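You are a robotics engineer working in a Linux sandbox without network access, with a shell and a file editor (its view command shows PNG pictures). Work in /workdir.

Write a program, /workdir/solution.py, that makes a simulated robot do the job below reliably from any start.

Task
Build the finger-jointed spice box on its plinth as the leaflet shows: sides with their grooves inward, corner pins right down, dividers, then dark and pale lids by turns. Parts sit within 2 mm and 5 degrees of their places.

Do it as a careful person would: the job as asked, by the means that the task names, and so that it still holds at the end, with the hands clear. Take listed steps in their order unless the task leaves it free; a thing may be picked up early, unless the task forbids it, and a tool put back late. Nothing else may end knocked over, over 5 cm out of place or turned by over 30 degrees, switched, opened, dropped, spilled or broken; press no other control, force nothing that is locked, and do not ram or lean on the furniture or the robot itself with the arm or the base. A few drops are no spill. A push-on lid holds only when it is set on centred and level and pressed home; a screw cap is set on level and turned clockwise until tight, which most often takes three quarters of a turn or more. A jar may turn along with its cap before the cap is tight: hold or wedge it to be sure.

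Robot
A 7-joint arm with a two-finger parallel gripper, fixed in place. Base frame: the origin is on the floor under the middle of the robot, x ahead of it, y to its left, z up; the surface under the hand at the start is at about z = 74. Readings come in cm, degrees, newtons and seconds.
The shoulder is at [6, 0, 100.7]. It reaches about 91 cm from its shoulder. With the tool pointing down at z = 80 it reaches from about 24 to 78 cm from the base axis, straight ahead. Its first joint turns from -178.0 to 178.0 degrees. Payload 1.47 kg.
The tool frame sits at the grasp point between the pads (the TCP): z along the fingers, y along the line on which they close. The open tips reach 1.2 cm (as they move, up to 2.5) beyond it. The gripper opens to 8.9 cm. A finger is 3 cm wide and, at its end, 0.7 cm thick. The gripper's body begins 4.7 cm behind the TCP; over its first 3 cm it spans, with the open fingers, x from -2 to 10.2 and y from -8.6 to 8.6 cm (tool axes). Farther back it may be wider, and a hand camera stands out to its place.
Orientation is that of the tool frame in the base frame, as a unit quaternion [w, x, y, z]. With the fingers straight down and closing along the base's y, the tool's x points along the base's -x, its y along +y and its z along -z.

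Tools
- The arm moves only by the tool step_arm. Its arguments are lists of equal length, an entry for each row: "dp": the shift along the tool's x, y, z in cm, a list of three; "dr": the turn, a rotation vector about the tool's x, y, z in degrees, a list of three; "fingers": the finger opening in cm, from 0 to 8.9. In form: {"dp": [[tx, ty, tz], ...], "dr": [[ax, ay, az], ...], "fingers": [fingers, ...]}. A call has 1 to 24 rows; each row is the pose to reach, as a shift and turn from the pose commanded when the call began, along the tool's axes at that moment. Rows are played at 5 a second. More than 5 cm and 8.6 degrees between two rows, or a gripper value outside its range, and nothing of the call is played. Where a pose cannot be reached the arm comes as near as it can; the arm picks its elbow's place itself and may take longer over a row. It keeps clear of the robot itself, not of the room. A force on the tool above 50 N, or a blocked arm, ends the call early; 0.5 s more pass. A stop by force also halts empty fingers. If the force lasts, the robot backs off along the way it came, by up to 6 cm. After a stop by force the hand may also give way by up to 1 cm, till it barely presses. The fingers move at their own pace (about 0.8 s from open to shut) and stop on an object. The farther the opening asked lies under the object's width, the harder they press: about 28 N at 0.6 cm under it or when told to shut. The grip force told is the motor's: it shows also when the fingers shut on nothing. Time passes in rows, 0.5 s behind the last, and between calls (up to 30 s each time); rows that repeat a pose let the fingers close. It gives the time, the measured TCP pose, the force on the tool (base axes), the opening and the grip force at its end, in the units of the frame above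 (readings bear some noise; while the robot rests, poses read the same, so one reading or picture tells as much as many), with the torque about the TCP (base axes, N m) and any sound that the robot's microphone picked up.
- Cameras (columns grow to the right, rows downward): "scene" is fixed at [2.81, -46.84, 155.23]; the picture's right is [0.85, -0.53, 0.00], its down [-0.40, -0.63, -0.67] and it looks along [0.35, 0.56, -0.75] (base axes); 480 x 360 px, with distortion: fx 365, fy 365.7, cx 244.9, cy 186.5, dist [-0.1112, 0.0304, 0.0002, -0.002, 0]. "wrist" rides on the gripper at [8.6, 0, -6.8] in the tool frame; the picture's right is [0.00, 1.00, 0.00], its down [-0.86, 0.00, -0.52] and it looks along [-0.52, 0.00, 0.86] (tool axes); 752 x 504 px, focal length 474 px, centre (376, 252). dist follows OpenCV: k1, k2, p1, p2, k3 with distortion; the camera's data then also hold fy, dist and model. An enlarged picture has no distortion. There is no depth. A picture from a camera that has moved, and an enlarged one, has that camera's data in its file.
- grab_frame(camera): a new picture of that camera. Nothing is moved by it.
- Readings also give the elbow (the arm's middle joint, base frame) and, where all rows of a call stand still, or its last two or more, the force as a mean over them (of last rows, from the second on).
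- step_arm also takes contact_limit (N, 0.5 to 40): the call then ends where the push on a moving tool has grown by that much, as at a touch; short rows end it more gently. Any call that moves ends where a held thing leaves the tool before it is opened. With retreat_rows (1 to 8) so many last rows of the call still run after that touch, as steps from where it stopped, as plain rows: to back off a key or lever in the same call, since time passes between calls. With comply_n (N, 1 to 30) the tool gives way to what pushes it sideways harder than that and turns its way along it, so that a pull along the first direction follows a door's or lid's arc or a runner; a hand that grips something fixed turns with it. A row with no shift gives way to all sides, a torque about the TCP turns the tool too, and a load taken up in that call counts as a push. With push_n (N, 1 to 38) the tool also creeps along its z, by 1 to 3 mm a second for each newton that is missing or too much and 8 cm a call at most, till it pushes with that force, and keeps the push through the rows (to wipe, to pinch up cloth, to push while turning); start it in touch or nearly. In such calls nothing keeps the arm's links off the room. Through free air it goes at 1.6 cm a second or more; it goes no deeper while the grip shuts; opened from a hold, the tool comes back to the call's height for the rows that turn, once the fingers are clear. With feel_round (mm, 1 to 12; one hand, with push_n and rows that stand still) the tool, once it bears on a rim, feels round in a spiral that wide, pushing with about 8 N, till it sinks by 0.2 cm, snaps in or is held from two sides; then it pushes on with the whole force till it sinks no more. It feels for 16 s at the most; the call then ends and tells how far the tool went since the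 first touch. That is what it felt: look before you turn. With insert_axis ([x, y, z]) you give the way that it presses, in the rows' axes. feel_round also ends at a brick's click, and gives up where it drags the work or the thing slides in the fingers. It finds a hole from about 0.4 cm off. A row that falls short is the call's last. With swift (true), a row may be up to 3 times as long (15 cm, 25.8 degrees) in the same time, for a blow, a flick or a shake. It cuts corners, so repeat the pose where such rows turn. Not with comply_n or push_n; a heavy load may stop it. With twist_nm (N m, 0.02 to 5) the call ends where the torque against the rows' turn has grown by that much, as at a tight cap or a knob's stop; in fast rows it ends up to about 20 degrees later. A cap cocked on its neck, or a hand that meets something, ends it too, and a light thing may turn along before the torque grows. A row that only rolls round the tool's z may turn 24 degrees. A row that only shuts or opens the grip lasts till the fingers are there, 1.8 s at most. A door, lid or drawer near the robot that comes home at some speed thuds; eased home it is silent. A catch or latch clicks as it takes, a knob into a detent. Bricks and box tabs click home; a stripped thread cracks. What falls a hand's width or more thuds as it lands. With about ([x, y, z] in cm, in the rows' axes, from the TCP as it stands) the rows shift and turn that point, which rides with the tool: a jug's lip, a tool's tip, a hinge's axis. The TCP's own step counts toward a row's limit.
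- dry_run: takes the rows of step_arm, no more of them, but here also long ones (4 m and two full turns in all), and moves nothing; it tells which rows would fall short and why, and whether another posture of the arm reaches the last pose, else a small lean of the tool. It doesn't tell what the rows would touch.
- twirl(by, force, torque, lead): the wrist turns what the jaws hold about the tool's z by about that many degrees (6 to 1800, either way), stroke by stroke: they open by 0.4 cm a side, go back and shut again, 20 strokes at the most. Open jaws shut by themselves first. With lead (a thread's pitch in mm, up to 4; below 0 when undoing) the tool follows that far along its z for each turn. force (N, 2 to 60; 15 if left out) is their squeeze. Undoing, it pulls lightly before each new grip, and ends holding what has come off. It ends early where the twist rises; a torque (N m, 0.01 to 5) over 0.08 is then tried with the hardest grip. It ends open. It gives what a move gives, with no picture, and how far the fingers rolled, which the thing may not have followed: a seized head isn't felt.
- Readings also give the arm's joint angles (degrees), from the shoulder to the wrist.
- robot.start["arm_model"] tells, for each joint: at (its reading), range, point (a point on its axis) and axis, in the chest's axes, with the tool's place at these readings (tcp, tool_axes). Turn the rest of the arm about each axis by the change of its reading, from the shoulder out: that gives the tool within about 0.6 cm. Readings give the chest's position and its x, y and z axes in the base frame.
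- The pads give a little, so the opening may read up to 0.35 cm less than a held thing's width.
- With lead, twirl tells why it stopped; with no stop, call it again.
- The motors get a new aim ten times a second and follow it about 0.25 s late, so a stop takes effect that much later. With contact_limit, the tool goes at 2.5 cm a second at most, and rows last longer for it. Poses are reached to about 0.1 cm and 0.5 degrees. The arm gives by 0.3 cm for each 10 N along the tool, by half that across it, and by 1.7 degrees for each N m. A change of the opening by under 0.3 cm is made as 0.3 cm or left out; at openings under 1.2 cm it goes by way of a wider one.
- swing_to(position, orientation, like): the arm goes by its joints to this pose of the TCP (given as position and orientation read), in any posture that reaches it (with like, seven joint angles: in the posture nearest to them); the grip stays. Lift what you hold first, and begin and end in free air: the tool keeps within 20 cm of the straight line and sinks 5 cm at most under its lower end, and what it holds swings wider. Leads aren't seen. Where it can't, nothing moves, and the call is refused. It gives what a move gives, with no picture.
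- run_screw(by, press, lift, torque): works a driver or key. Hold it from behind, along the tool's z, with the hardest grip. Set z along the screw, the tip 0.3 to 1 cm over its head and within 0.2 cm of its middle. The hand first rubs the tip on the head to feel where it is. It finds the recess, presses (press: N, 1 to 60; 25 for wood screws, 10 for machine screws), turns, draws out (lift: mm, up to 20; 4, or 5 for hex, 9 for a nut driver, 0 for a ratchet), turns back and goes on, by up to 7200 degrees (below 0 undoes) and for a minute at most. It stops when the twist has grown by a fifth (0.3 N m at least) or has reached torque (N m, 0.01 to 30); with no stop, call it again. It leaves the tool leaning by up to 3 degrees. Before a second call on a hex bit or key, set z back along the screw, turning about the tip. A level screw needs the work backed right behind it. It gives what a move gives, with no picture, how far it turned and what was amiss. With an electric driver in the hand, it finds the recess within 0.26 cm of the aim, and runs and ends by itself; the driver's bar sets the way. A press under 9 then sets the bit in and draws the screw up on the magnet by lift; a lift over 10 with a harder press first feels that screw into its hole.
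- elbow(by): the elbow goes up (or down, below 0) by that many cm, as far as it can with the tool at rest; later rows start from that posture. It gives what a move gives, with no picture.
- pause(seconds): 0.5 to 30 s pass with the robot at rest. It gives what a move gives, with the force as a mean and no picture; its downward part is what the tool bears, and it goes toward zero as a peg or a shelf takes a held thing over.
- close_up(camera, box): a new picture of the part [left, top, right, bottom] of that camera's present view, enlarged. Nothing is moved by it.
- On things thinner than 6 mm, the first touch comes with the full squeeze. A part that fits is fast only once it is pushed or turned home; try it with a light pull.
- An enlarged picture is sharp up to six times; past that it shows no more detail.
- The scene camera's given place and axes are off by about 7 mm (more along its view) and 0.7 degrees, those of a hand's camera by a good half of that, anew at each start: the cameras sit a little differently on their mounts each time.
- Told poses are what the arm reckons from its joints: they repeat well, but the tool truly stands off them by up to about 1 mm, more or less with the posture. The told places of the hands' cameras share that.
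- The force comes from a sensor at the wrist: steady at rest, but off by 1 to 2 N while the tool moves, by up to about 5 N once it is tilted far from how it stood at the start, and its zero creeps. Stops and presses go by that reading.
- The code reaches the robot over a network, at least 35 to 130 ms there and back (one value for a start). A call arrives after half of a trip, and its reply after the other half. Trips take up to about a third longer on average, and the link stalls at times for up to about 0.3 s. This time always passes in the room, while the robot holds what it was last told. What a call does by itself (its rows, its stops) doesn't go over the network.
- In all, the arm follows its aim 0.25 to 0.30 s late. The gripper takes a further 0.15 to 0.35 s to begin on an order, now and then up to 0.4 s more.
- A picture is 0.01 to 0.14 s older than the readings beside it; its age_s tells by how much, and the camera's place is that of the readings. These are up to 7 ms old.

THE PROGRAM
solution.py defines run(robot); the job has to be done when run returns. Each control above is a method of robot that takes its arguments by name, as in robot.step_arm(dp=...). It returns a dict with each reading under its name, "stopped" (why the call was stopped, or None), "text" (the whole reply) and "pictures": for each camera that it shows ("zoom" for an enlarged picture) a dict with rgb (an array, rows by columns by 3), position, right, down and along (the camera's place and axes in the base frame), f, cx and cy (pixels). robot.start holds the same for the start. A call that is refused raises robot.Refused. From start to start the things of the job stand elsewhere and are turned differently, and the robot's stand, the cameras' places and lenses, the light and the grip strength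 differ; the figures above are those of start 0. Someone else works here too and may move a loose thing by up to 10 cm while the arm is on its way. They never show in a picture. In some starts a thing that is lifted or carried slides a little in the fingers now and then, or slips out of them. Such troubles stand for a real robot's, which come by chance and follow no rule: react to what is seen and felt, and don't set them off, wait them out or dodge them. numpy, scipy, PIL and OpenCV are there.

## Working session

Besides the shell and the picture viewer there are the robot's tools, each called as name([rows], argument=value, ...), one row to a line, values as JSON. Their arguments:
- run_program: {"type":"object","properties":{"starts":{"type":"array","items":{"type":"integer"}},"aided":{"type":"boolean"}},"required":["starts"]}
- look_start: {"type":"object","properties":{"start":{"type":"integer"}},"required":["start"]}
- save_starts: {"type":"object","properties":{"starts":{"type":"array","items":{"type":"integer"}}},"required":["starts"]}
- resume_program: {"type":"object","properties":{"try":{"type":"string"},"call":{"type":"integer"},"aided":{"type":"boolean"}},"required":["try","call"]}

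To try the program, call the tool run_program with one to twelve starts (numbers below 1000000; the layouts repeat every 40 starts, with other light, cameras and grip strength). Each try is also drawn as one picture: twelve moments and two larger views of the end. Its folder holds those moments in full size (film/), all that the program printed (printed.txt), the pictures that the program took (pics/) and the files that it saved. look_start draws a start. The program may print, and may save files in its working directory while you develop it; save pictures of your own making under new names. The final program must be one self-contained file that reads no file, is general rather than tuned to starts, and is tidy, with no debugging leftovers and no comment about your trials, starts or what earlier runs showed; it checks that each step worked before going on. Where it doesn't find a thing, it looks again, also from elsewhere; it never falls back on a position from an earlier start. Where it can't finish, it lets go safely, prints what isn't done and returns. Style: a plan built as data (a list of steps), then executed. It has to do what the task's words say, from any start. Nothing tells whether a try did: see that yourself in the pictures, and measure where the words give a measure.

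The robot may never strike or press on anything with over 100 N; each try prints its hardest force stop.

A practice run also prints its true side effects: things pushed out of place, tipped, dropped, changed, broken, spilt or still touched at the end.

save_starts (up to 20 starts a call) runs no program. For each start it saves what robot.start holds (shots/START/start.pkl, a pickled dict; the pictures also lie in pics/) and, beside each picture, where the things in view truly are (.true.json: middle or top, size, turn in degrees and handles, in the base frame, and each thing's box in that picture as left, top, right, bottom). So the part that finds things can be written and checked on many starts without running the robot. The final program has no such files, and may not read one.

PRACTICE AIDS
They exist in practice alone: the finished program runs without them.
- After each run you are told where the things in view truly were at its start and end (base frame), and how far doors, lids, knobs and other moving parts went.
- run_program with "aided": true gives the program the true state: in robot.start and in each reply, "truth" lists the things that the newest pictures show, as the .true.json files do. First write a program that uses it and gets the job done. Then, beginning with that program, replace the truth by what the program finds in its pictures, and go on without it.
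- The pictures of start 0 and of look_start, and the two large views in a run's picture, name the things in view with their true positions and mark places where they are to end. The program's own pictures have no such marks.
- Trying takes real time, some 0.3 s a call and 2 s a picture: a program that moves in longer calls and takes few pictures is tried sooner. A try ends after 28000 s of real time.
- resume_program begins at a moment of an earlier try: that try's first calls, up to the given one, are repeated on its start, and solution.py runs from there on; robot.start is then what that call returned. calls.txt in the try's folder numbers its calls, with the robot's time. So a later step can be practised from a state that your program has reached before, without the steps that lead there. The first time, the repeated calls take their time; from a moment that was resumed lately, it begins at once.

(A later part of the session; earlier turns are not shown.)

```bash
cd /workdir && cat src/c_fit.py src/d_find.py
```

```text
# ---------------------------------------------------------------- fitting models to pictures

def camera_of(picture):
    axes = np.column_stack([picture[k] for k in ("right", "down", "along")])
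    return Pose(picture["position"], Rotation.from_matrix(axes).as_matrix())


class View:
    """A picture of the hand camera, with the tool's pose and opening at that moment."""

    def __init__(self, picture, tool, width, mount):
        self.rgb = picture["rgb"]
        self.smooth = cv2.GaussianBlur(self.rgb.astype(np.float32), (0, 0), 0.7)
        self.f, self.centre = picture["f"], np.array([picture["cx"], picture["cy"]]) - 0.5
        self.told, self.tool, self.mount = camera_of(picture), tool, mount
        self.hand = Body("hand", tool, hand_shape(width))
        self.truth = getattr(View, "truth", None)  #D

    @cached_property
    def materials(self):
        """For each pixel the material nearest in colour, taking the mat as the white balance."""
        colour = self.smooth + 8.0
        red, green, blue = np.moveaxis(colour, -1, 0)
        teal = (green > 1.25 * red) & (blue < 1.15 * green) & (green > 50)
        if teal.mean() < 0.03:
            return np.full(teal.shape, -1)
        expected = np.minimum((PALETTE + 8.0) * np.median(colour[teal], 0) / (PALETTE[0, 0] + 8.0), 260.0)
        weights = np.array([[1, -1, 0], [0, -1, 1], [0, 0.22, 0]], np.float32).T
        features, samples = np.log(colour) @ weights, np.log(expected.reshape(-1, 3)) @ weights
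        return (np.square(samples).sum(1) - 2 * features @ samples.T).argmin(-1) // PALETTE.shape[1]

    @property
    def camera(self):
        return self.told @ self.mount.pose

    def project(self, points):
        local = self.camera.inv(points)
        return self.centre + self.f * local[..., :2] / np.maximum(local[..., 2:], 0.1)

    def shows(self, pixels, margin=0):
        size = np.array(self.rgb.shape[1::-1])
        return ((pixels >= margin) & (pixels < size - 1 - margin)).all(-1)

    def has(self, material, points):
        """Whether the material shows at any of these points."""
        columns, rows = np.round(self.project(points)).astype(int).T
        return MATERIALS.index(material) in self.materials[rows, columns]

    def colours(self, pixels):
        grid = pixels.reshape(-1, pixels.shape[-2], 2).astype(np.float32)
        found = cv2.remap(self.smooth, grid, None, cv2.INTER_LINEAR, borderMode=cv2.BORDER_REPLICATE)
        return found.reshape(pixels.shape[:-1] + (3,))


def cast(origin, targets, bodies):
    """For rays from origin through targets: the distance to the first body hit, and its material."""
    rays = unit(targets - origin)
    nearest, material = np.full(len(rays), np.inf), np.zeros(len(rays), int)
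    for body in bodies:
        middle = body.middle - origin
        near = np.nonzero(middle @ middle - (rays @ middle) ** 2 < body.shape.size @ body.shape.size / 4)[0]
        if not len(near):
            continue
        local = rays[near] @ body.pose.R
        local[np.abs(local) < 1e-9] = 1e-9
        t = (body.shape.boxes - body.pose.inv(origin))[None] / local[:, None, None]
        enter, leave = t.min(2).max(2), t.max(2).min(2)
        enter[(enter > leave) | (enter < 0)] = np.inf
        first = enter.min(1)
        closer = first < nearest[near]
        nearest[near[closer]] = first[closer]
        material[near[closer]] = body.shape.box_material[enter.argmin(1)[closer]]
    return nearest, material


@dataclass
class Outline:
    """The edge points of a body that one view shows, and where the picture has them."""
    body: Body
    view: View
    local: np.ndarray       # in the body's frame
    normal: np.ndarray      # in the picture, away from the body
    contrast: np.ndarray    # the change of colour to expect along the normal
    either: np.ndarray      # whether that change may also be the other way round
    weight: np.ndarray
    lengthwise: np.ndarray  # whether the edge runs along the body
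    seen: np.ndarray = None
    found: np.ndarray = None

    def pixels(self):
        return self.view.project(self.body.pose(self.local))

    def search(self, reach):
        """Looks for each edge within reach pixels along its normal."""
        steps = np.arange(-reach - 1.5, reach + 1.6, 0.5)
        start, along = self.pixels(), self.normal[:, ::-1] * (1, -1)
        lines = start[:, None] + steps[:, None] * self.normal[:, None]
        colours = sum(self.view.colours(lines + k * along[:, None]) for k in (-1, 0, 1)) / 3
        profile = np.einsum("nsc,nc->ns", colours, self.contrast)
        slope, steps = (profile[:, 3:] - profile[:, :-3]) / 1.5, steps[:-3] + 0.75
        slope[self.either] = np.abs(slope[self.either])
        mid = slope[:, 1:-1]
        peaks = np.where((mid >= slope[:, :-2]) & (mid > slope[:, 2:]), mid, 0)
        best = (peaks * np.exp(-0.5 * (steps[1:-1] / reach) ** 2)).argmax(1)
        rows = np.arange(len(best))
        before, top, after = (slope[rows, best + k] for k in range(3))
        shift = steps[best + 1] + 0.25 * (before - after) / np.minimum(before - 2 * top + after, -1e-6)
        self.found = peaks[rows, best] > 3.0
        self.seen = start + np.where(self.found, shift, 0)[:, None] * self.normal

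    def misses(self):
        return ((self.seen - self.pixels()) * self.normal).sum(1)


def outline(body, view, scene):
    """Works out which edges of a body show in a view, and against what."""
    e, eye = body.shape.edges, view.camera.p
    place, along, a, b = e[:, 0:3], e[:, 3:6], e[:, 6:9], e[:, 9:12]
    radius, kind, material = e[:, 12:13], e[:, 13], e[:, 14].astype(int)
    ray = unit(place - body.pose.inv(eye))
    face_a, face_b = -(ray * a).sum(1), -(ray * b).sum(1)
    crease = (face_a > 0) & (face_b > 0) & (kind != FLANK)
    up = body.pose.R[2]
    top_a, top_b = (a @ up > 0.7) & (face_a > 0.2), (b @ up > 0.7) & (face_b > 0.2)
    keep = np.where(crease | (kind == HOLE), top_a | top_b, (face_a > 0) | (face_b > 0)) | (kind == FLANK)
    out = unit(np.cross(along, ray))
    away = np.where(crease[:, None], np.where(top_a[:, None], b, a), a + b)
    out[(kind != FLANK) & ((out * away).sum(1) < 0)] *= -1
    inset = np.where(((out * a).sum(1) < (out * b).sum(1))[:, None], a, b)
    inset = np.where(crease[:, None], (a + b) / 2, inset)
    local = np.where((kind == FLANK)[:, None], place + radius * out, place - radius * inset)
    keep &= np.linalg.norm(np.cross(along, ray), axis=1) > 0.25
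    keep &= view.shows(view.project(body.pose(local)), 4)
    local, out, along, kind, material, crease = (v[keep] for v in (local, out, along, kind, material, crease))

    points, out = body.pose(local), out @ body.pose.R.T
    depth = np.linalg.norm(points - eye, axis=1)
    others = [other for other in scene if other is not body] + [view.hand]
    gap = out * (0.04 + 2.5 * depth[:, None] / view.f)
    behind, backdrop = cast(eye, points + gap, others + [body])
    hidden = cast(eye, points + 0.3 * gap, [body])[0] < depth - 0.6
    for probe in (points + gap, points - gap):
        hidden |= cast(eye, probe, others)[0] < depth - 0.25
    alike = crease | (kind == HOLE) | (backdrop == material)
    on_top = (top_a | top_b)[keep] & (kind != FLANK)
    contrast, shadow = PALETTE[backdrop, 0] - PALETTE[material, 1 - on_top], unit(PALETTE[backdrop, 0])
    darkening = (unit(contrast) * shadow).sum(1)
    by_hue = (backdrop == 0) & (darkening > 0) & (material != DARK)     # else a shadow would pass for the edge
    contrast = unit(contrast) - shadow * (darkening * by_hue)[:, None]
    contrast[alike] = -1
    contrast[~alike & np.isinf(behind) & (unit(points - eye)[:, 2] > -0.4)] = 1        # the room is lighter than a shaded face
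    either = (material == WALNUT) & np.isin(backdrop, WARM) & (behind > depth + 1.2)    # its shadow is darker than it is
    weight = np.where(kind == HOLE, 1.0, np.where(alike, on_top * np.where(crease, 0.3, 0.8), 1.0))
    pixels = view.project(points)
    tangent = unit(view.project(points + 0.01 * along @ body.pose.R.T) - pixels)
    normal = tangent[:, ::-1] * (1, -1)
    normal[((view.project(points + 0.01 * out) - pixels) * normal).sum(1) < 0] *= -1
    lengthwise = np.abs(along[:, body.shape.size.argmax()]) > 0.99
    use = ~hidden & (weight > 0) & ~(crease & (material == DARK))
    return Outline(body, view, local[use], normal[use], unit(contrast[use]), either[use], weight[use], lengthwise[use])


def jacobian(line, frame):
    """How far the outline's points move along their normals as frame shifts and turns about itself."""
    camera, points = line.view.camera, line.body.pose(line.local)
    c = camera.inv(points)
    slope = np.column_stack([line.normal, -(line.normal * c[:, :2]).sum(1) / c[:, 2]]) * line.view.f / c[:, 2:]
    slope = slope @ camera.R.T @ frame.R
    return np.hstack([slope, np.radians(np.cross(frame.inv(points), slope))])


def fit(free, views, scene=(), reaches=(8, 5, 3, 2)):
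    """Moves the free bodies till their edges lie on those in the views.

    free maps a body (or the camera's mount) to how far it may be off along and about its own axes.
    Returns, for each body, the share of its edges that the pictures confirm.
    """
    bodies = list(free)
    shown = list(dict.fromkeys(b for body in bodies for b in [body] + body.riders if len(b.shape.boxes)))
    scene = list(dict.fromkeys(shown + list(scene)))
    priors = [body.pose for body in bodies]
    stiffness = np.concatenate([1 / np.maximum(free[body], 1e-4) ** 2 for body in bodies])
    for reach in reaches:
        lines = [outline(body, view, scene) for body in shown if len(body.shape.edges) for view in views]
        lines = [line for line in lines if len(line.local)]
        for line in lines:
            line.search(reach)
        for scale in (reach / 2, reach / 3, reach / 4):
            strayed = np.concatenate([np.concatenate(b.pose.offset_from(p)) for b, p in zip(bodies, priors)])
            matrix, pull = np.diag(stiffness), -stiffness * strayed
            for line in lines:
                miss, rows = line.misses(), np.zeros((len(line.local), len(stiffness)))
                for k, body in enumerate(bodies):
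                    if line.body is body or line.body in body.riders:
                        rows[:, 6 * k:6 * k + 6] = jacobian(line, body.pose)
                    elif body.kind == "mount":
                        rows[:, 6 * k:6 * k + 6] = -jacobian(line, line.view.camera)
                weight = line.weight * line.found / (1 + (miss / scale) ** 2) ** 2
                matrix += rows.T @ (rows * weight[:, None])
                pull += rows.T @ (weight * miss)
            for body, step in zip(bodies, np.linalg.solve(matrix, pull).reshape(-1, 6)):
                body.put(body.pose @ Pose(step[:3], turn(step[3:])))
    return {body: confirmed([line for line in lines if line.body is body]) for body in shown}


def confirmed(lines):
    """The share of a body's edges that were found in place; edges along it and across it count alike."""
    if not lines:
        return 0.0
    weight = np.concatenate([line.weight for line in lines])
    lengthwise = np.concatenate([line.lengthwise for line in lines])
    good = weight * np.concatenate([line.found & (np.abs(line.misses()) < 1.5) for line in lines])
    groups = [(good[group].sum(), weight[group].sum()) for group in (lengthwise, ~lengthwise)]
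    return sum(g / max(w, 5.0) for g, w in groups) / max(sum(min(w / 5.0, 1.0) for _, w in groups), 1.0)


def refit(part, frame, freedom, views, scene, reaches=(14, 8, 5, 3, 2), starts=(Pose(),)):
    """Fits a part that moves with frame, from several starts in that frame. Returns the best support and pose."""
    results = []
    for start in starts:
        copy = Body(part.kind, part.pose)
        carrier = Body("frame", frame, Shape(), riders=[copy])
        carrier.put(frame @ start)
        results.append((fit({carrier: freedom}, views, [b for b in scene if b is not part], reaches)[copy], copy.pose))
    return max(results, key=lambda result: result[0])


def swung(pin, pads, view):
    """The pose of a pin that may have swung between the pads. It mirrors the room, so its round end is looked for."""
    leans = np.arange(-14, 14, 0.2)
    poses = [pads @ Pose(R=turn((0, lean, 0))) @ pads.inv @ pin for lean in leans]
    ends = np.array([pose((0, 0, 0.45)) for pose in poses])
    pixels, radii = view.project(ends), SHANK * view.f / view.camera.inv(ends)[:, 2]
    angles = np.radians(heading(pixels[-1] - pixels[0]) + np.linspace(-50, 50, 15))
    arc = np.column_stack([np.cos(angles), np.sin(angles)])
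    inner, outer = (np.log(view.colours(pixels[:, None] + (radii + aside)[:, None, None] * arc) + 20) for aside in (-1.2, 1.2))
    steps = np.linalg.norm(outer - inner, axis=2)
    passed = np.maximum.accumulate(steps[:, 6:9].mean(1))           # what lies beyond an edge is not the pin
    scores = np.sqrt(steps[5:]).mean(1) ** 2 - 1.5 * passed[:-5]
    best = 5 + scores.argmax()
    log("  lean", leans[best], scores.max())  #D
    return poses[best] if abs(leans[best]) > 1.3 and scores.max() > 0.12 else pin


def fit_mount(mount, target, views):
    """Fits the camera's mount and a level target together, starting from what each view tells by itself."""
    freedom, starts = (1, 1, 1, 0, 0, 2), [Pose((x, y, 0)) for x in (-1, 0, 1) for y in (-1, 0, 1)]
    places = [refit(target, target.pose, freedom, [view], [], starts=starts)[1].p for view in views]
    rows = np.vstack([np.hstack([np.eye(3), -view.camera.R]) for view in views] + [0.2 * np.eye(6)[3:]])
    place, shift = np.linalg.lstsq(rows, np.concatenate(places + [np.zeros(3)]), rcond=None)[0].reshape(2, 3)
    target.pose, mount.pose = Pose(place, target.pose.R), mount.pose @ Pose(shift)
    return fit({target: freedom, mount: (0.3, 0.3, 0.4, 0.4, 0.4, 0.4)}, views, (), (12, 8, 5, 3, 2, 2))[target]


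# ---------------------------------------------------------------- finding things from scratch

CELL, MAP_CELLS = 0.25, 340
PROOF = {"pin": 0.35}           # the share of its edges that a thing must show, where it is not the usual one


def spot(view, z, patches, turns, count):
    """The best places on the level z for a pattern of (material, length, width, weight, y) patches."""
    camera = view.camera
    middle = camera.p + camera.R[:, 2] * (z - camera.p[2]) / min(camera.R[2, 2], -0.5)
    ticks = (np.arange(MAP_CELLS) - MAP_CELLS // 2) * CELL
    grid = middle * (1, 1, 0) + np.stack(np.broadcast_arrays(ticks, ticks[:, None], z), -1)
    pixels = np.clip(view.project(grid), -9, 9999).astype(np.float32)
    maps = {material: cv2.remap((view.materials == MATERIALS.index(material)).astype(np.float32),
                                pixels, None, cv2.INTER_LINEAR) for material, *_ in patches}
    half = math.ceil(max(math.hypot(p[1], p[2] + 2 * abs(p[4])) for p in patches) / 2 / CELL) + 1
    span = np.arange(-half, half + 1) * CELL
    scores = np.zeros((len(turns), MAP_CELLS, MAP_CELLS), np.float32)
    for score, yaw in zip(scores, np.radians(turns)):
        u = span * math.cos(yaw) + span[:, None] * math.sin(yaw)
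        v = span[:, None] * math.cos(yaw) - span * math.sin(yaw)
        for name, seen in maps.items():
            kernel = np.zeros(u.shape, np.float32)
            for material, length, width, weight, y in patches:
                if material == name:
                    inside = np.clip(0.5 + np.minimum(length / 2 - np.abs(u), width / 2 - np.abs(v - y)) / CELL, 0, 1)
                    kernel += weight * inside / inside.sum()
            score += cv2.filter2D(seen, -1, kernel, borderType=cv2.BORDER_CONSTANT)
    best = scores.max(0)
    rows, columns = np.nonzero((best == ndimage.maximum_filter(best, 9)) & (best > 0.35))
    order = np.argsort(-best[rows, columns])[:count]
    return [Pose.flat(*grid[r, c], turns[scores[:, r, c].argmax()]) for r, c in zip(rows[order], columns[order])]


def face(material, length, width, rim=1.5):
    """The pattern of a rectangle of one material that ends where it should."""
    share = length * width / ((length + 2 * rim) * (width + 2 * rim))
    return [(material, length, width, 1 / (1 - share), 0), (material, length + 2 * rim, width + 2 * rim, -1 / (1 - share), 0)]


@dataclass
class Look:
    """One way in which a thing shows from above."""
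    patches: list
    top: float              # the height of the pattern over the bench
    below: Pose             # the thing's frame, from the middle of the pattern
    turn_step: float
    stand: str              # what it stands in or on


def upright(material, length, width, height, foot, turn_step, stand="mat"):
    return Look(face(material, length, width), foot + height, Pose((0, 0, -height)), turn_step, stand)


LOOKS = {
    "plinth": [upright("walnut", 25.5, 14.4, 0.0, LEDGE, 3)],
    "long side": [upright("pine", LENGTH, WALL, HEIGHT, 0.4, 2, "rack")],
    "short side": [upright("pine", 12.4, WALL, HEIGHT, 0.4, 3, "rack")],
    "long divider": [upright("beech", 22.1, PLY, 4.7, 0.4, 1.5, "rack")],
    "cross divider": [upright("beech", 11.0, PLY, 5.5, 0.4, 3, "small rack")],
    "pin": [upright("brass", 1.0, 1.0, PIN_LENGTH, 0.6, 180, "pin block")],
    "dark lid": [upright("walnut", 10.8, 5.4, LID_TOP, 0.0, 4)],
    "pale lid": [upright("pine", 10.8, 5.4, LID_TOP, 0.0, 4)],
}
LEAFLET_FOOT = [("pine", 42.0, 1.2, 3.0, -1.0), ("pine", 50.0, 1.2, -3.0, -1.0), ("mat", 42.0, 2.0, 0.5, 1.5)]


def sightings(kind, view, bench, known, count):
    """Up to count things of this kind that the view shows whole, apart from the known ones."""
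    found, eye = [], view.camera.p
    for look in LOOKS[kind]:
        for pose in spot(view, bench + look.top, look.patches, np.arange(0, 180, look.turn_step), 16):
            if len(found) == count:
                break
            probes = pose([(x, y, 0) for x in (-0.7, 0, 0.7) for y in (-0.8, -0.4, 0, 0.4, 0.8)])
            if cast(eye, probes, list(known) + found)[0].min() < np.linalg.norm(pose.p - eye) + 1.5:
                continue
            tries = {}
            for aside in (0.0, -0.6, 0.6):
                body = Body(kind, pose @ Pose((0, aside, 0)) @ look.below)
                body.stand = Body(look.stand, body.pose)
                body.riders = [body.stand]
                tries[body] = fit({body: (1, 1, 0.1 if known else 1, 0, 0, 3)}, [view], known, (9, 5, 3, 2))[body]
                body.riders = []
            body = max(tries, key=tries.get)
            corners = body.pose(body.shape.corners * (0.85, 0.85, 1))
            whole = view.shows(view.project(corners)).all() and (not known or np.isinf(cast(eye, corners, [view.hand])[0]).all())
            if whole and tries[body] > PROOF.get(kind, 0.78):
                found.append(body)
    return found


def face_grooves(side, view):
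    """Turns the model of a side about if its grooves, which show as dark notches, are on the other face."""
    grooves = CROSSINGS if side.kind == "long side" else (0.0,)
    top = HEIGHT if side.pose.R[2, 2] > 0 else 0.0
    pixels = view.project(side.pose([[(x, y, top) for x in grooves] for y in (0.5, -0.5)]))
    front, back = view.colours(pixels).sum(2)[:, view.shows(pixels).all(0)]
    if front.sum() > back.sum():
        side.pose = side.pose @ Pose.flat(0, 0, 0, 180)


# ---------------------------------------------------------------- finding a part in any attitude

ANY_WAY, LEVEL = (0.5, 0.5, 0.5, 5, 5, 5), (0.5, 0.5, 0.5, 0, 0, 5)
SQUARE = Rotation.create_group("O")         # the attitudes in which a box stands level


class Clues:
    """Where a view shows a material that no known body accounts for (1), and where it does not (-1)."""
    COARSE = 4

    def __init__(self, view, material, scene):
        self.view, (height, width) = view, view.materials.shape
        pixels = np.mgrid[1.5:height:self.COARSE, 1.5:width:self.COARSE][::-1].transpose(1, 2, 0)
        targets = self.point(pixels.reshape(-1, 2), 1.0)
        depth, known = (v.reshape(pixels.shape[:2]) for v in cast(view.camera.p, targets, scene + [view.hand]))
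        printed = cast(view.camera.p, targets, [b for b in scene if b.kind in ("leaflet", "robot")])[0]
        unclear = ndimage.binary_dilation((known == material) | np.isfinite(printed).reshape(known.shape))
        wooden = ndimage.binary_dilation(np.isin(known, WARM))
        self.depth, unclear, wooden = (v.repeat(self.COARSE, 0).repeat(self.COARSE, 1)[:height, :width] for v in (depth, unclear, wooden))
        cases = [unclear, view.materials == material, ~np.isin(view.materials, WARM), wooden]
        self.sign = np.select(cases, [0, 1, -1, -0.3], 0.7).astype(np.float32)

    def point(self, pixels, depth):
        rays = np.column_stack([(pixels - self.view.centre) / self.view.f, np.ones(len(pixels))])
        return self.view.camera(rays * depth)

    def patches(self, z, least):
        """The places on the level z of the patches that are bigger than least, the biggest first."""
        mask = cv2.morphologyEx((self.sign == 1).astype(np.uint8), cv2.MORPH_OPEN, np.ones((3, 3)))
        _, _, stats, middles = cv2.connectedComponentsWithStats(mask)
        eye, areas = self.view.camera.p, stats[1:, cv2.CC_STAT_AREA]
        rays = self.point(middles[1:], 1.0) - eye
        places = eye + rays * (z - eye[2]) / rays[:, 2:]
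        return [places[k] for k in np.argsort(-areas) if areas[k] * ((eye[2] - z) / self.view.f) ** 2 > least]

    def agreement(self, points, normals, areas):
        """For each row of surface points, the area that shows on the material less the area that shows off it."""
        rays = points - self.view.camera.p.astype(np.float32)
        distance = np.linalg.norm(rays, axis=-1)
        pixels = self.view.project(points)
        u, v = np.moveaxis(np.clip(pixels + 0.5, 0, np.array(self.sign.shape[::-1]) - 1).astype(int), -1, 0)
        sign = np.where(self.view.shows(pixels) & (distance < self.depth[v, u] + 0.7), self.sign[v, u], -0.1)
        return (sign * np.maximum(-(rays * normals).sum(-1) / distance, 0)) @ areas


def skin(shape, count=120):
    """Points spread at random over a shape's surface, from its middle, with their normals and areas."""
    chance, sizes = np.random.default_rng(0), shape.boxes[:, 1] - shape.boxes[:, 0]
    faces = sizes.prod(1, keepdims=True) / sizes
    box, axis = np.divmod(chance.choice(faces.size, 20 * count, p=faces.ravel() / faces.sum()), 3)
    share, side = chance.random((len(box), 3)), chance.integers(2, size=len(box))
    share[np.arange(len(box)), axis] = side
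    points, normals = shape.boxes[box, 0] + share * sizes[box], np.eye(3)[axis] * (2 * side[:, None] - 1)
    outer = np.nonzero(~shape.contains(points + 0.01 * normals))[0]
    area = 2 * faces.sum() * len(outer) / len(box)
    return points[outer[:count]] - shape.middle, normals[outer[:count]], np.full(count, area / count)


def rough_pose(shape, clues, line, seed):
    """The pose near a line at which a shape best fills the patches that the views show."""
    chance, (points, normals, areas) = np.random.default_rng(seed), skin(shape)
    middles = np.linspace(*line, 8000) + chance.normal(size=(8000, 3)) * np.minimum(shape.size.max() / 8, 2.5)
    turns = Rotation.random(len(middles), random_state=seed)
    if seed % 2:
        turns = Rotation.from_rotvec(np.outer(chance.random(len(turns)), np.pi * UP)) * SQUARE[chance.integers(24, size=len(turns))]
    for spread in np.geomspace(1.0, 0.06, 14):
        axes = turns.as_matrix().transpose(0, 2, 1)
        placed, facing = middles[:, None] + points @ axes, normals @ axes
        order = np.argsort(-sum(clue.agreement(placed, facing, areas) for clue in clues))
        parents = np.tile(order[:40], 15)
        noise = chance.normal(size=(len(parents), 6)) * spread * chance.random((len(parents), 1))
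        noise[:40] = 0
        middles = middles[parents] + 1.2 * noise[:, :3]
        turns = turns[parents] * Rotation.from_rotvec(noise[:, 3:] * np.where(shape.size < shape.size.max(), 0.25, 0.7))
    return Pose(middles[0] - turns[0].apply(shape.middle), turns[0].as_matrix())


def exact_poses(kind, pose, views, scene):
    """Fits a part's edges from a rough pose, each way up. Yields the support and the pose."""
    for flip in np.vstack([np.zeros(3), 180 * np.eye(3)]):
        trial = Body(kind, pose @ Pose(R=turn(flip)).about(SHAPES[kind].middle))
        yield refit(trial, Pose(trial.middle), ANY_WAY, views, scene, (12, 8, 5, 3, 2))


def levelled(pose, point):
    """The pose, tipped about a point till it stands on the face that is nearest to level."""
    axis = np.abs(pose.R[2]).argmax()
    return Pose(R=Rotation.align_vectors(UP, pose.R[:, axis] * np.sign(pose.R[2, axis]))[0].as_matrix()).about(point) @ pose


def identify(kind, views, scene, bench, line, likely):
    """The part of this kind that the views show near a line, or at the likely pose; None if they show none."""
    shape = SHAPES[kind]
    alike = [bench] + [body for body in scene if body.shape.box_material[0] == shape.box_material[0]]
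    clues = [Clues(view, shape.box_material[0], scene) for view in views]
    guesses = [rough_pose(shape, clues, line, seed) for seed in range(4)] + ([likely] if likely else [])
    points, normals, areas = skin(shape, 400)

    def merit(result):
        support, pose = result
        placed = pose(points + shape.middle)
        filled = sum(clue.agreement(placed, normals @ pose.R.T, areas) for clue in clues) / (len(clues) * areas.sum() / 4)
        afloat = min(abs(clearance(placed, scene + [bench])), 1.0)
        expected = bool(likely) and pose.is_near(likely)
        return support + filled / 2 - 0.15 * afloat + 0.08 * expected - 2 * (clearance(placed, alike) < -0.4)

    results = [result for guess in guesses for result in exact_poses(kind, guess, views, scene)]
    log("  identify", [(round(float(r[0]), 2), round(float(merit(r) - r[0]), 2)) for r in (max(results[k:k + 4], key=merit) for k in range(0, len(results), 4))])  #D
    support, pose = max(results, key=merit)
    if support < 0.6 or merit((support, pose)) < 0.7:
        return None
    if kind == "pin":
        pose = max((pose @ Pose.flat(0, 0, 0, spin) for spin in range(0, 360, 3)), key=lambda twin: twin.R[2, 0])
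    part, standing = Body(kind, pose), abs(pose.R[2, 2]) > 0.99
    if np.abs(pose.R[2]).max() > 0.99:
        level = Body(kind, levelled(pose, part.middle))
        level_support, level_pose = refit(level, Pose(level.middle), LEVEL, views, scene, (8, 5, 3, 2))
        log("  level", support, level_support, np.degrees(np.arccos(min(np.abs(pose.R[2]).max(), 1))))  #D
        lying = abs(pose.R[2, 1]) > 0.99 and part.distance_from(level.pose) < 0.3
        if level_support > support - (0.2 if (standing if kind == "pin" else lying) else 0.03):
            part.pose = level_pose
    if kind.endswith("side") and standing:
        face_grooves(part, views[0])
    if kind.endswith("side") and likely and part.pose.R[:, 0] @ likely.R[:, 0] < 0:     # it looks the same upside down
        part.pose = part.pose @ Pose(R=turn((0, 180, 0))).about(shape.middle)
    return part
```

```bash
cd /workdir && cat lg.sh; ./lg.sh 035_start67 | cut -c1-220 | awk '/cross divider 1/{f=1} f' | head -230
```

```text
#!/bin/bash
d=$(ls -d runs/$1* | tail -1); cut -c1-230 $d/log.txt | grep -v '^found\|^  swing\|STOP stopped in row [0-9]*: the force on' | sed ':a;N;$!ba;s/\n      \[v/ [v/g' | sed 's/  */ /g; s/\[ /[/g; s/ \]/]/g'
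== cross divider 1 557.2
 (state 9)
choice 0.5 True [34.88 -3.6 74.24] [-0. -0. 87.] grasp [0. 0. 5.68] [0. 180. 0.] 0.5 goal [0. -0. 0.5] [-0. 0. 90.]
 sight 0.97 [0.02 -0.1 0.01] [0.03 0. 0.06] [v060]
 sight 0.89 [-0. 0.03 -0.01] [0.05 -0. -0.09] [v061]
 gripped 0.49 25.7 [0.2 0. 0.1] [v062]
 lined up [0. -0.03 0.] [-0.07 -0.07 0.]
 STOP stopped in row 5: the held thing left th [0.4 -0.1 0.1] 0.0
TROUBLE stopped in row 5: the held thing left the tool; the commanded pose is now the measured one
DROPPED cross divider [34.92 -3.59 91.44] in box frame [-23.82 16.86 15.31]
== cross divider 1 580.0
 (state 10)
 examine cross divider [36.93 -3.74 73.83] [v063]
 identify [(1.0, 0.55), (1.0, 0.55), (0.69, 0.56), (1.0, 0.55), (0.35, -0.01)]
 inspect [0.06 -0.06]1.0 [0.02 0.02]0.9 [0.07 0.03]0.9 [-0.01 -0.09]0.9 [v064]
choice 0.6 True [44.47 -4.09 74.22] [-0. 0. 87.] grasp [0. 0. 5.68] [0. 180. 0.] 0.5 goal [0. -0. 0.5] [-0. 0. 90.]
 sight 0.98 [0.03 -0.04 0.] [0.02 0.01 0.32] [v065]
 sight 0.95 [-0.02 0.01 0.02] [0.04 -0.02 -0.] [v066]
 gripped 0.49 25.4 [0.3 -0.2 0.1] [v067]
 lined up [0.02 -0.03 0.] [-0.06 -0.06 0.]
 STOP stopped in row 5: the held thing left th [0.2 -0.2 0.] 0.0
TROUBLE stopped in row 5: the held thing left the tool; the commanded pose is now the measured one
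DROPPED cross divider [44.42 -4.08 91.38] in box frame [-24.34 7.36 15.25]
== cross divider 1 670.9
 (state 11)
 examine cross divider [46.49 -3.93 73.83] [v068]
 identify [(0.94, 0.7), (0.94, 0.7), (0.94, 0.7), (0.93, 0.7), (0.32, -0.04)]
 inspect [0.06 -0.05]1.0 [0.03 0.01]0.9 [0.05 0.03]0.9 [-0. -0.09]0.9 [v069]
choice 100.1 True [34.63 -3.62 75.71] [-49.9 52.3 -81.6] grasp [0. 0. 5.68] [0. 180. 0.] 0.5 goal [0. -0. 0.5] [-0. 0. 90.]
 shove 13.325 [36.76 -11.23 79.36] [124.2 -130.3 -0.] [0.27 5.49 -0.]
 behind [-0. 0.02 -0.02] [0.1 -0.2 0.5]
 shoved [0.18 4.26 0.06] [-0.4 -1. 0.]
== cross divider 1 766.9
 (state 12)
 examine cross divider [37.46 0.27 73.83] [v070]
 identify [(0.63, 0.6), (0.62, 0.6), (0.62, 0.6), (0.63, 0.6), (0.87, 0.66)]
 inspect [0.04 -0.04]1.0 [-0. 0.03]0.9 [0.04 0.03]0.9 [-0.04 -0.08]0.9 [v071]
choice 46.0 False [34.85 0.46 75.66] [-47.1 55. -87.1] grasp [-4.05 -2.23 2.75] [-80.9 46.7 -46.7] 5.5 goal [34.92 -4.34 79.74] [-67. 70.7 67.1]
 sight 0.86 [0.05 0.05 -0.] [0.05 -0.05 -0.09] [v072]
 sight 0.93 [0.01 0.03 0.] [-0.05 -0.07 -0.2] [v073]
 gripped 0.0 19.7 [-0.5 0.1 0.4]
TROUBLE the fingers missed the cross divider
== cross divider 1 864.7
 (state 13)
 examine cross divider [39.9 -1.86 73.83] [v074]
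 identify [(0.57, 0.47), (0.58, 0.47), (0.57, 0.47), (0.58, 0.47), (0.1, -0.07)]
 examine cross divider [37.33 0.02 74.77] [v075]
 identify [(0.61, 0.48), (0.59, 0.53), (0.56, 0.52), (0.59, 0.53), (0.07, -0.08)]
 examine cross divider [50.34 -3.56 73.83] [v076]
 identify [(0.29, 0.12), (0.16, 0.02), (0.16, 0.07), (0.4, 0.11), (0.1, -0.11)]
 examine cross divider [40.61 -2.35 73.83] [v077]
 identify [(0.67, 0.46), (0.67, 0.46), (0.67, 0.46), (0.67, 0.46), (0.1, -0.02)]
 level 0.674 0.682 2.151
 inspect [0.06 -0.06]1.0 [0.02 0.01]0.9 [0.06 0.01]0.9 [-0.01 -0.1]0.9 [v078]
choice 44.1 False [36.71 -1.08 75.97] [-61.5 80.2 -80.2] grasp [3.56 -2.47 2.75] [41.8 -100.8 -100.8] 5.5 goal [35. -2.84 79.74] [67.1 -70.6 67.]
 sight 0.7 [-0.07 -0.41 0.09] [-0.03 0.08 -0.01] [v079]
 sight 0.58 [0.04 -0. 0.02] [0.01 -0.02 0.04] [v080]
 gripped 4.36 26.6 [2.4 -0.2 10.5]
TROUBLE the fingers missed the cross divider
== cross divider 1 1067.1
 (state 14)
 examine cross divider [38.41 -5.41 73.83] [v081]
 identify [(0.7, 0.12), (0.75, 0.08), (0.76, 0.08), (0.8, 0.11), (0.08, -0.19)]
 level 0.802 0.806 0.124
 inspect [0.05 -0.02]1.0 [0. 0.04]1.0 [0.05 0.05]0.9 [-0.01 -0.06]0.8 [v082]
choice 27.2 False [39.33 -1.56 81.18] [143.4 108.8 0.] grasp [-1.47 -0. -1.79] [46.6 0. 173.9] 0.5 goal [35.1 -0.84 79.74] [71.5 67.9 -71.6]
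 sight 0.86 [0.02 -0. 0.03] [-0.27 -0. 0.22] [v083]
 sight 0.74 [0.05 -0. 0.04] [0.02 0.07 -0.02] [v084]
 gripped 0.49 25.6 [0.9 0.3 0.7] [v085]
 put down 0 1.387 [-0.1 0. 1.] 0.49
 put down 0.1 1.417 [-0.1 0.1 1.] 0.49
 put down -0.1 1.407 [-0.2 0.2 0.6] 0.49
 put down 0.2 1.397 [-0.2 0. 0.9] 0.49
 put down -0.2 1.397 [0. -0.1 0.8] 0.49
 put down 0.3 1.387 [-0.2 0. 1.2] 0.49
 put down -0.3 1.397 [-0.2 0. 0.6] 0.49
 put down 0.4 1.407 [-0.2 0.3 0.8] 0.49
 put down -0.4 1.407 [-0.2 0.5 0.9] 0.49
 put down 0.55 1.387 [-0.1 -0.3 0.9] 0.49
 put down -0.55 1.397 [-0.2 -0.3 0.6] 0.49
TROUBLE the cross divider does not go into its stand
== cross divider 1 1200.0
 (state 15)
 put down 0 0.073 [0.6 0.2 1.] 0.49
 examine cross divider [38.38 -5.58 73.83] [v086]
 identify [(0.56, -2.06), (0.64, 0.19), (0.87, 0.07), (0.79, 0.17), (0.79, 0.17)]
 level 0.792 0.789 0.091
 inspect [0.06 -0.05]1.0 [0.01 0.01]1.0 [0.04 0.03]0.9 [-0. -0.1]0.9 [v087]
choice 27.8 False [39.3 -1.65 81.17] [108.7 -143.4 -0.] grasp [3.46 -0. -1.79] [46.6 -0. -173.9] 0.5 goal [34.92 -4.34 79.74] [-71.5 -67.8 -71.4]
 sight 0.68 [0.01 -0.02 0.03] [-0.25 -0. -0.02] [v088]
 sight 0.64 [0.01 0.01 0.02] [-0.15 0.04 -0.05] [v089]
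 gripped 0.52 25.4 [0.7 0.2 0.3] [v090]
 put down 0 1.522 [1.3 -0.2 1.] 0.49
 put down 0.1 1.522 [1.1 0.2 0.9] 0.49
 put down -0.1 1.522 [1.4 -0.1 0.4] 0.49
 put down 0.2 1.532 [1.3 0.1 0.7] 0.49
 put down -0.2 1.522 [1. 0. 1.] 0.49
 put down 0.3 1.522 [1.3 0.1 0.7] 0.49
 put down -0.3 1.542 [1.4 0. 0.4] 0.49
 put down 0.4 1.522 [1.4 -0.2 1.1] 0.49
 put down -0.4 1.532 [1.2 -0.1 0.7] 0.49
 put down 0.55 1.532 [1.4 0. 0.6] 0.49
 put down -0.55 1.532 [1.1 -0.1 0.5] 0.49
TROUBLE the cross divider does not go into its stand
== cross divider 1 1352.3
 (state 16)
 put down 0 0.008 [0.7 0.1 0.8] 0.49
 examine cross divider [38.42 -5.24 73.83] [v091]
 identify [(0.58, 0.22), (0.58, 0.22), (0.71, 0.19), (0.58, 0.22), (0.79, 0.19)]
 level 0.788 0.781 0.115
 inspect [0.09 -0.06]1.0 [0.03 0.02]1.0 [0.09 0.02]0.9 [0. -0.08]0.9 [v092]
choice 27.8 False [39.22 -1.7 81.17] [109. -143.2 -0.] grasp [1.77 -0. -1.69] [68.9 -0. -166.3] 0.5 goal [34.92 -4.34 79.74] [-71.5 -67.8 -71.4]
 sight 0.8 [-0.02 -0.03 0.01] [-0.09 0.01 -0.16] [v093]
 sight 0.74 [0.03 0.01 0.03] [-0.31 -0.05 -0.1] [v094]
 gripped 0.52 25.2 [1. 0. 0.5] [v095]
 put down 0 1.529 [1.4 -0.1 0.8] 0.49
 put down 0.1 1.509 [0.7 0.1 1.1] 0.49
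 put down -0.1 1.509 [0.9 0. 0.8] 0.49
 put down 0.2 1.489 [0.8 -0.2 0.9] 0.49
 put down -0.2 1.509 [1. -0.2 0.6] 0.49
 put down 0.3 1.509 [0.9 -0.1 0.7] 0.49
 put down -0.3 1.499 [0.9 0. 0.6] 0.49
 put down 0.4 1.509 [0.8 0.1 0.9] 0.49
 put down -0.4 1.519 [0.8 0. 0.8] 0.49
 put down 0.55 1.499 [0.6 0. 1.] 0.49
 put down -0.55 1.499 [0.8 0. 0.5] 0.49
TROUBLE the cross divider does not go into its stand
== cross divider 1 1505.1
 (state 17)
 put down 0 0.042 [0.8 0.2 1.] 0.49
 examine cross divider [38.41 -5.16 73.83] [v096]
 identify [(0.64, 0.23), (0.64, 0.23), (0.72, 0.2), (0.64, 0.23), (0.82, 0.19)]
 level 0.82 0.82 0.117
 inspect [0.06 -0.06]1.0 [0.01 0.01]1.0 [0.06 0.02]0.9 [-0.02 -0.1]0.9 [v097]
choice 28.0 False [39.14 -1.74 81.17] [-143. -109.3 -0.] grasp [-1.77 -0. -1.69] [68.9 0. 166.3] 0.5 goal [34.92 -4.34 79.74] [-67. 70.7 67.1]
 sight 0.8 [-0.01 0.03 0.01] [-0.02 -0.02 -0.24] [v098]
 sight 0.66 [-0.03 0. -0.] [0.04 0.07 0.15] [v099]
 gripped 0.52 25.7 [0.9 0.3 0.5] [v100]
 put down 0 1.588 [0.9 0.3 0.8] 0.49
 put down 0.1 1.598 [0.9 0.3 0.8] 0.49
 put down -0.1 1.588 [0.9 0.1 0.9] 0.49
 put down 0.2 1.588 [0.6 0.2 0.7] 0.49
 put down -0.2 1.598 [0.9 0.1 1.1] 0.49
 put down 0.3 1.608 [0.9 -0.1 0.6] 0.49
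 put down -0.3 1.588 [0.7 0.2 0.7] 0.49
 put down 0.4 1.588 [0.7 0.1 0.9] 0.49
 put down -0.4 1.588 [0.6 0. 0.6] 0.49
 put down 0.55 1.578 [0.9 0.1 0.3] 0.49
 put down -0.55 1.608 [0.7 0.3 0.3] 0.49
TROUBLE the cross divider does not go into its stand
== cross divider 1 1659.5
 (state 18)
 put down 0 0.068 [1. 0.3 0.6] 0.49
 examine cross divider [38.29 -5.58 73.83] [v101]
 identify [(0.64, 0.19), (0.73, 0.17), (0.8, 0.17), (0.73, 0.17), (0.8, 0.17)]
 level 0.798 0.798 0.074
 inspect [0.06 -0.03]1.0 [0.02 0.03]0.9 [0.05 0.05]0.9 [-0.01 -0.06]0.9 [v102]
choice 28.5 False [39.14 -1.84 81.17] [-143. -109.3 -0.] grasp [3.46 -0. -1.79] [46.6 -0. -173.9] 0.5 goal [34.71 -8.33 79.74] [-71.5 -67.8 -71.4]
 sight 0.74 [0.01 0.01 0.02] [0.01 0.01 0.05] [v103]
 sight 0.84 [0. 0.01 0.05] [0. 0.04 -0.09] [v104]
 gripped 0.52 25.6 [-0.4 0. 0.2] [v105]
 STOP stopped in row 5: the held thing left th [0.3 0.3 0.] 0.0
TROUBLE stopped in row 5: the held thing left the tool; the commanded pose is now the measured one
DROPPED cross divider [37.9 -2.98 96.76] in box frame [-23.22 13.88 20.63]
== cross divider 1 1769.8
 (state 19)
 examine cross divider [38.55 -5.83 73.83] [v106]
 identify [(0.88, 0.38), (0.08, 0.13), (0.18, 0.19), (0.88, 0.38), (0.09, -0.18)]
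 inspect [0.06 -0.06]0.9 [0.02 0.01]1.0 [0.06 0.01]0.9 [-0.01 -0.1]0.9 [v107]
choice 33.7 False [43.43 2.78 78.64] [48.9 -130.2 101.4] grasp [2.05 -2.23 2.75] [52.4 -90.7 -90.7] 5.5 goal [35. -2.84 79.74] [67.1 -70.6 67.]
 sight 0.94 [-0.02 0. 0.05] [0.06 -0.04 -0.15] [v108]
 sight 0.9 [0. 0.01 0.01] [-0. -0.03 0.01] [v109]
 gripped 5.47 27.4 [0.4 0. 0.3] [v110]
 put down 0 1.534 [0.2 -0.1 0.8] 5.47
 put down 0.1 1.514 [0.3 0. 0.7] 5.47
 put down -0.1 1.524 [0.3 0. 0.9] 5.47
 put down 0.2 1.544 [0.5 -0.1 0.8] 5.47
 put down -0.2 1.544 [0.6 -0.3 0.7] 5.47
 put down 0.3 1.524 [0.4 -0.2 0.8] 5.47
 put down -0.3 1.534 [0.1 -0.1 0.8] 5.47
 put down 0.4 1.524 [0.4 0. 0.8] 5.47
 put down -0.4 1.514 [0.5 -0.2 0.8] 5.47
 put down 0.55 1.524 [0.4 -0.2 0.9] 5.47
 put down -0.55 1.514 [0.6 -0.1 0.9] 5.47
TROUBLE the cross divider does not go into its stand
== cross divider 1 1905.4
 (state 20)
 put down 0 -0.022 [1. -0.6 0.8] 5.47
 examine cross divider [42.03 -0.66 73.83] [v111]
 identify [(0.81, 0.42), (0.89, 0.41), (0.89, 0.41), (0.89, 0.41), (0.89, 0.41)]
 inspect [0.07 -0.06]0.9 [0.04 0.01]0.9 [0.07 0.02]0.9 [0. -0.09]0.9 [v112]
choice 35.9 False [43.64 2.72 78.48] [48.9 -130.1 101.6] grasp [3.56 -2.47 2.75] [41.8 -100.8 -100.8] 5.5 goal [35.21 1.16 79.74] [67.1 -70.6 67.]
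 sight 0.93 [-0.02 0.01 0.03] [0.05 -0.06 -0.03] [v113]
 sight 0.94 [0.02 -0. 0.01] [0. 0.01 -0.13] [v114]
 gripped 5.47 26.9 [0.5 0. 0.2] [v115]
 put down 0 1.549 [0.8 -0.2 0.6] 5.47
 put down 0.1 1.549 [0.3 -0.1 1.1] 5.47
 put down -0.1 1.559 [0.6 -0.1 0.8] 5.47
 put down 0.2 1.569 [0.6 -0.2 1.] 5.47
 put down -0.2 1.569 [0.5 -0.3 0.9] 5.47
 put down 0.3 1.559 [0.8 -0.3 0.9] 5.47
 put down -0.3 1.569 [0.6 0.1 0.8] 5.47
 put down 0.4 1.559 [0.9 -0.1 0.9] 5.47
 put down -0.4 1.569 [0.9 -0.1 0.7] 5.47
 put down 0.55 1.549 [0.8 0. 0.7] 5.47
 put down -0.55 1.569 [0.6 0.1 1.2] 5.47
TROUBLE the cross divider does not go into its stand
== cross divider 1 2054.3
 (state 21)
 put down 0 -0.073 [1.2 -0.5 1.] 5.47
```

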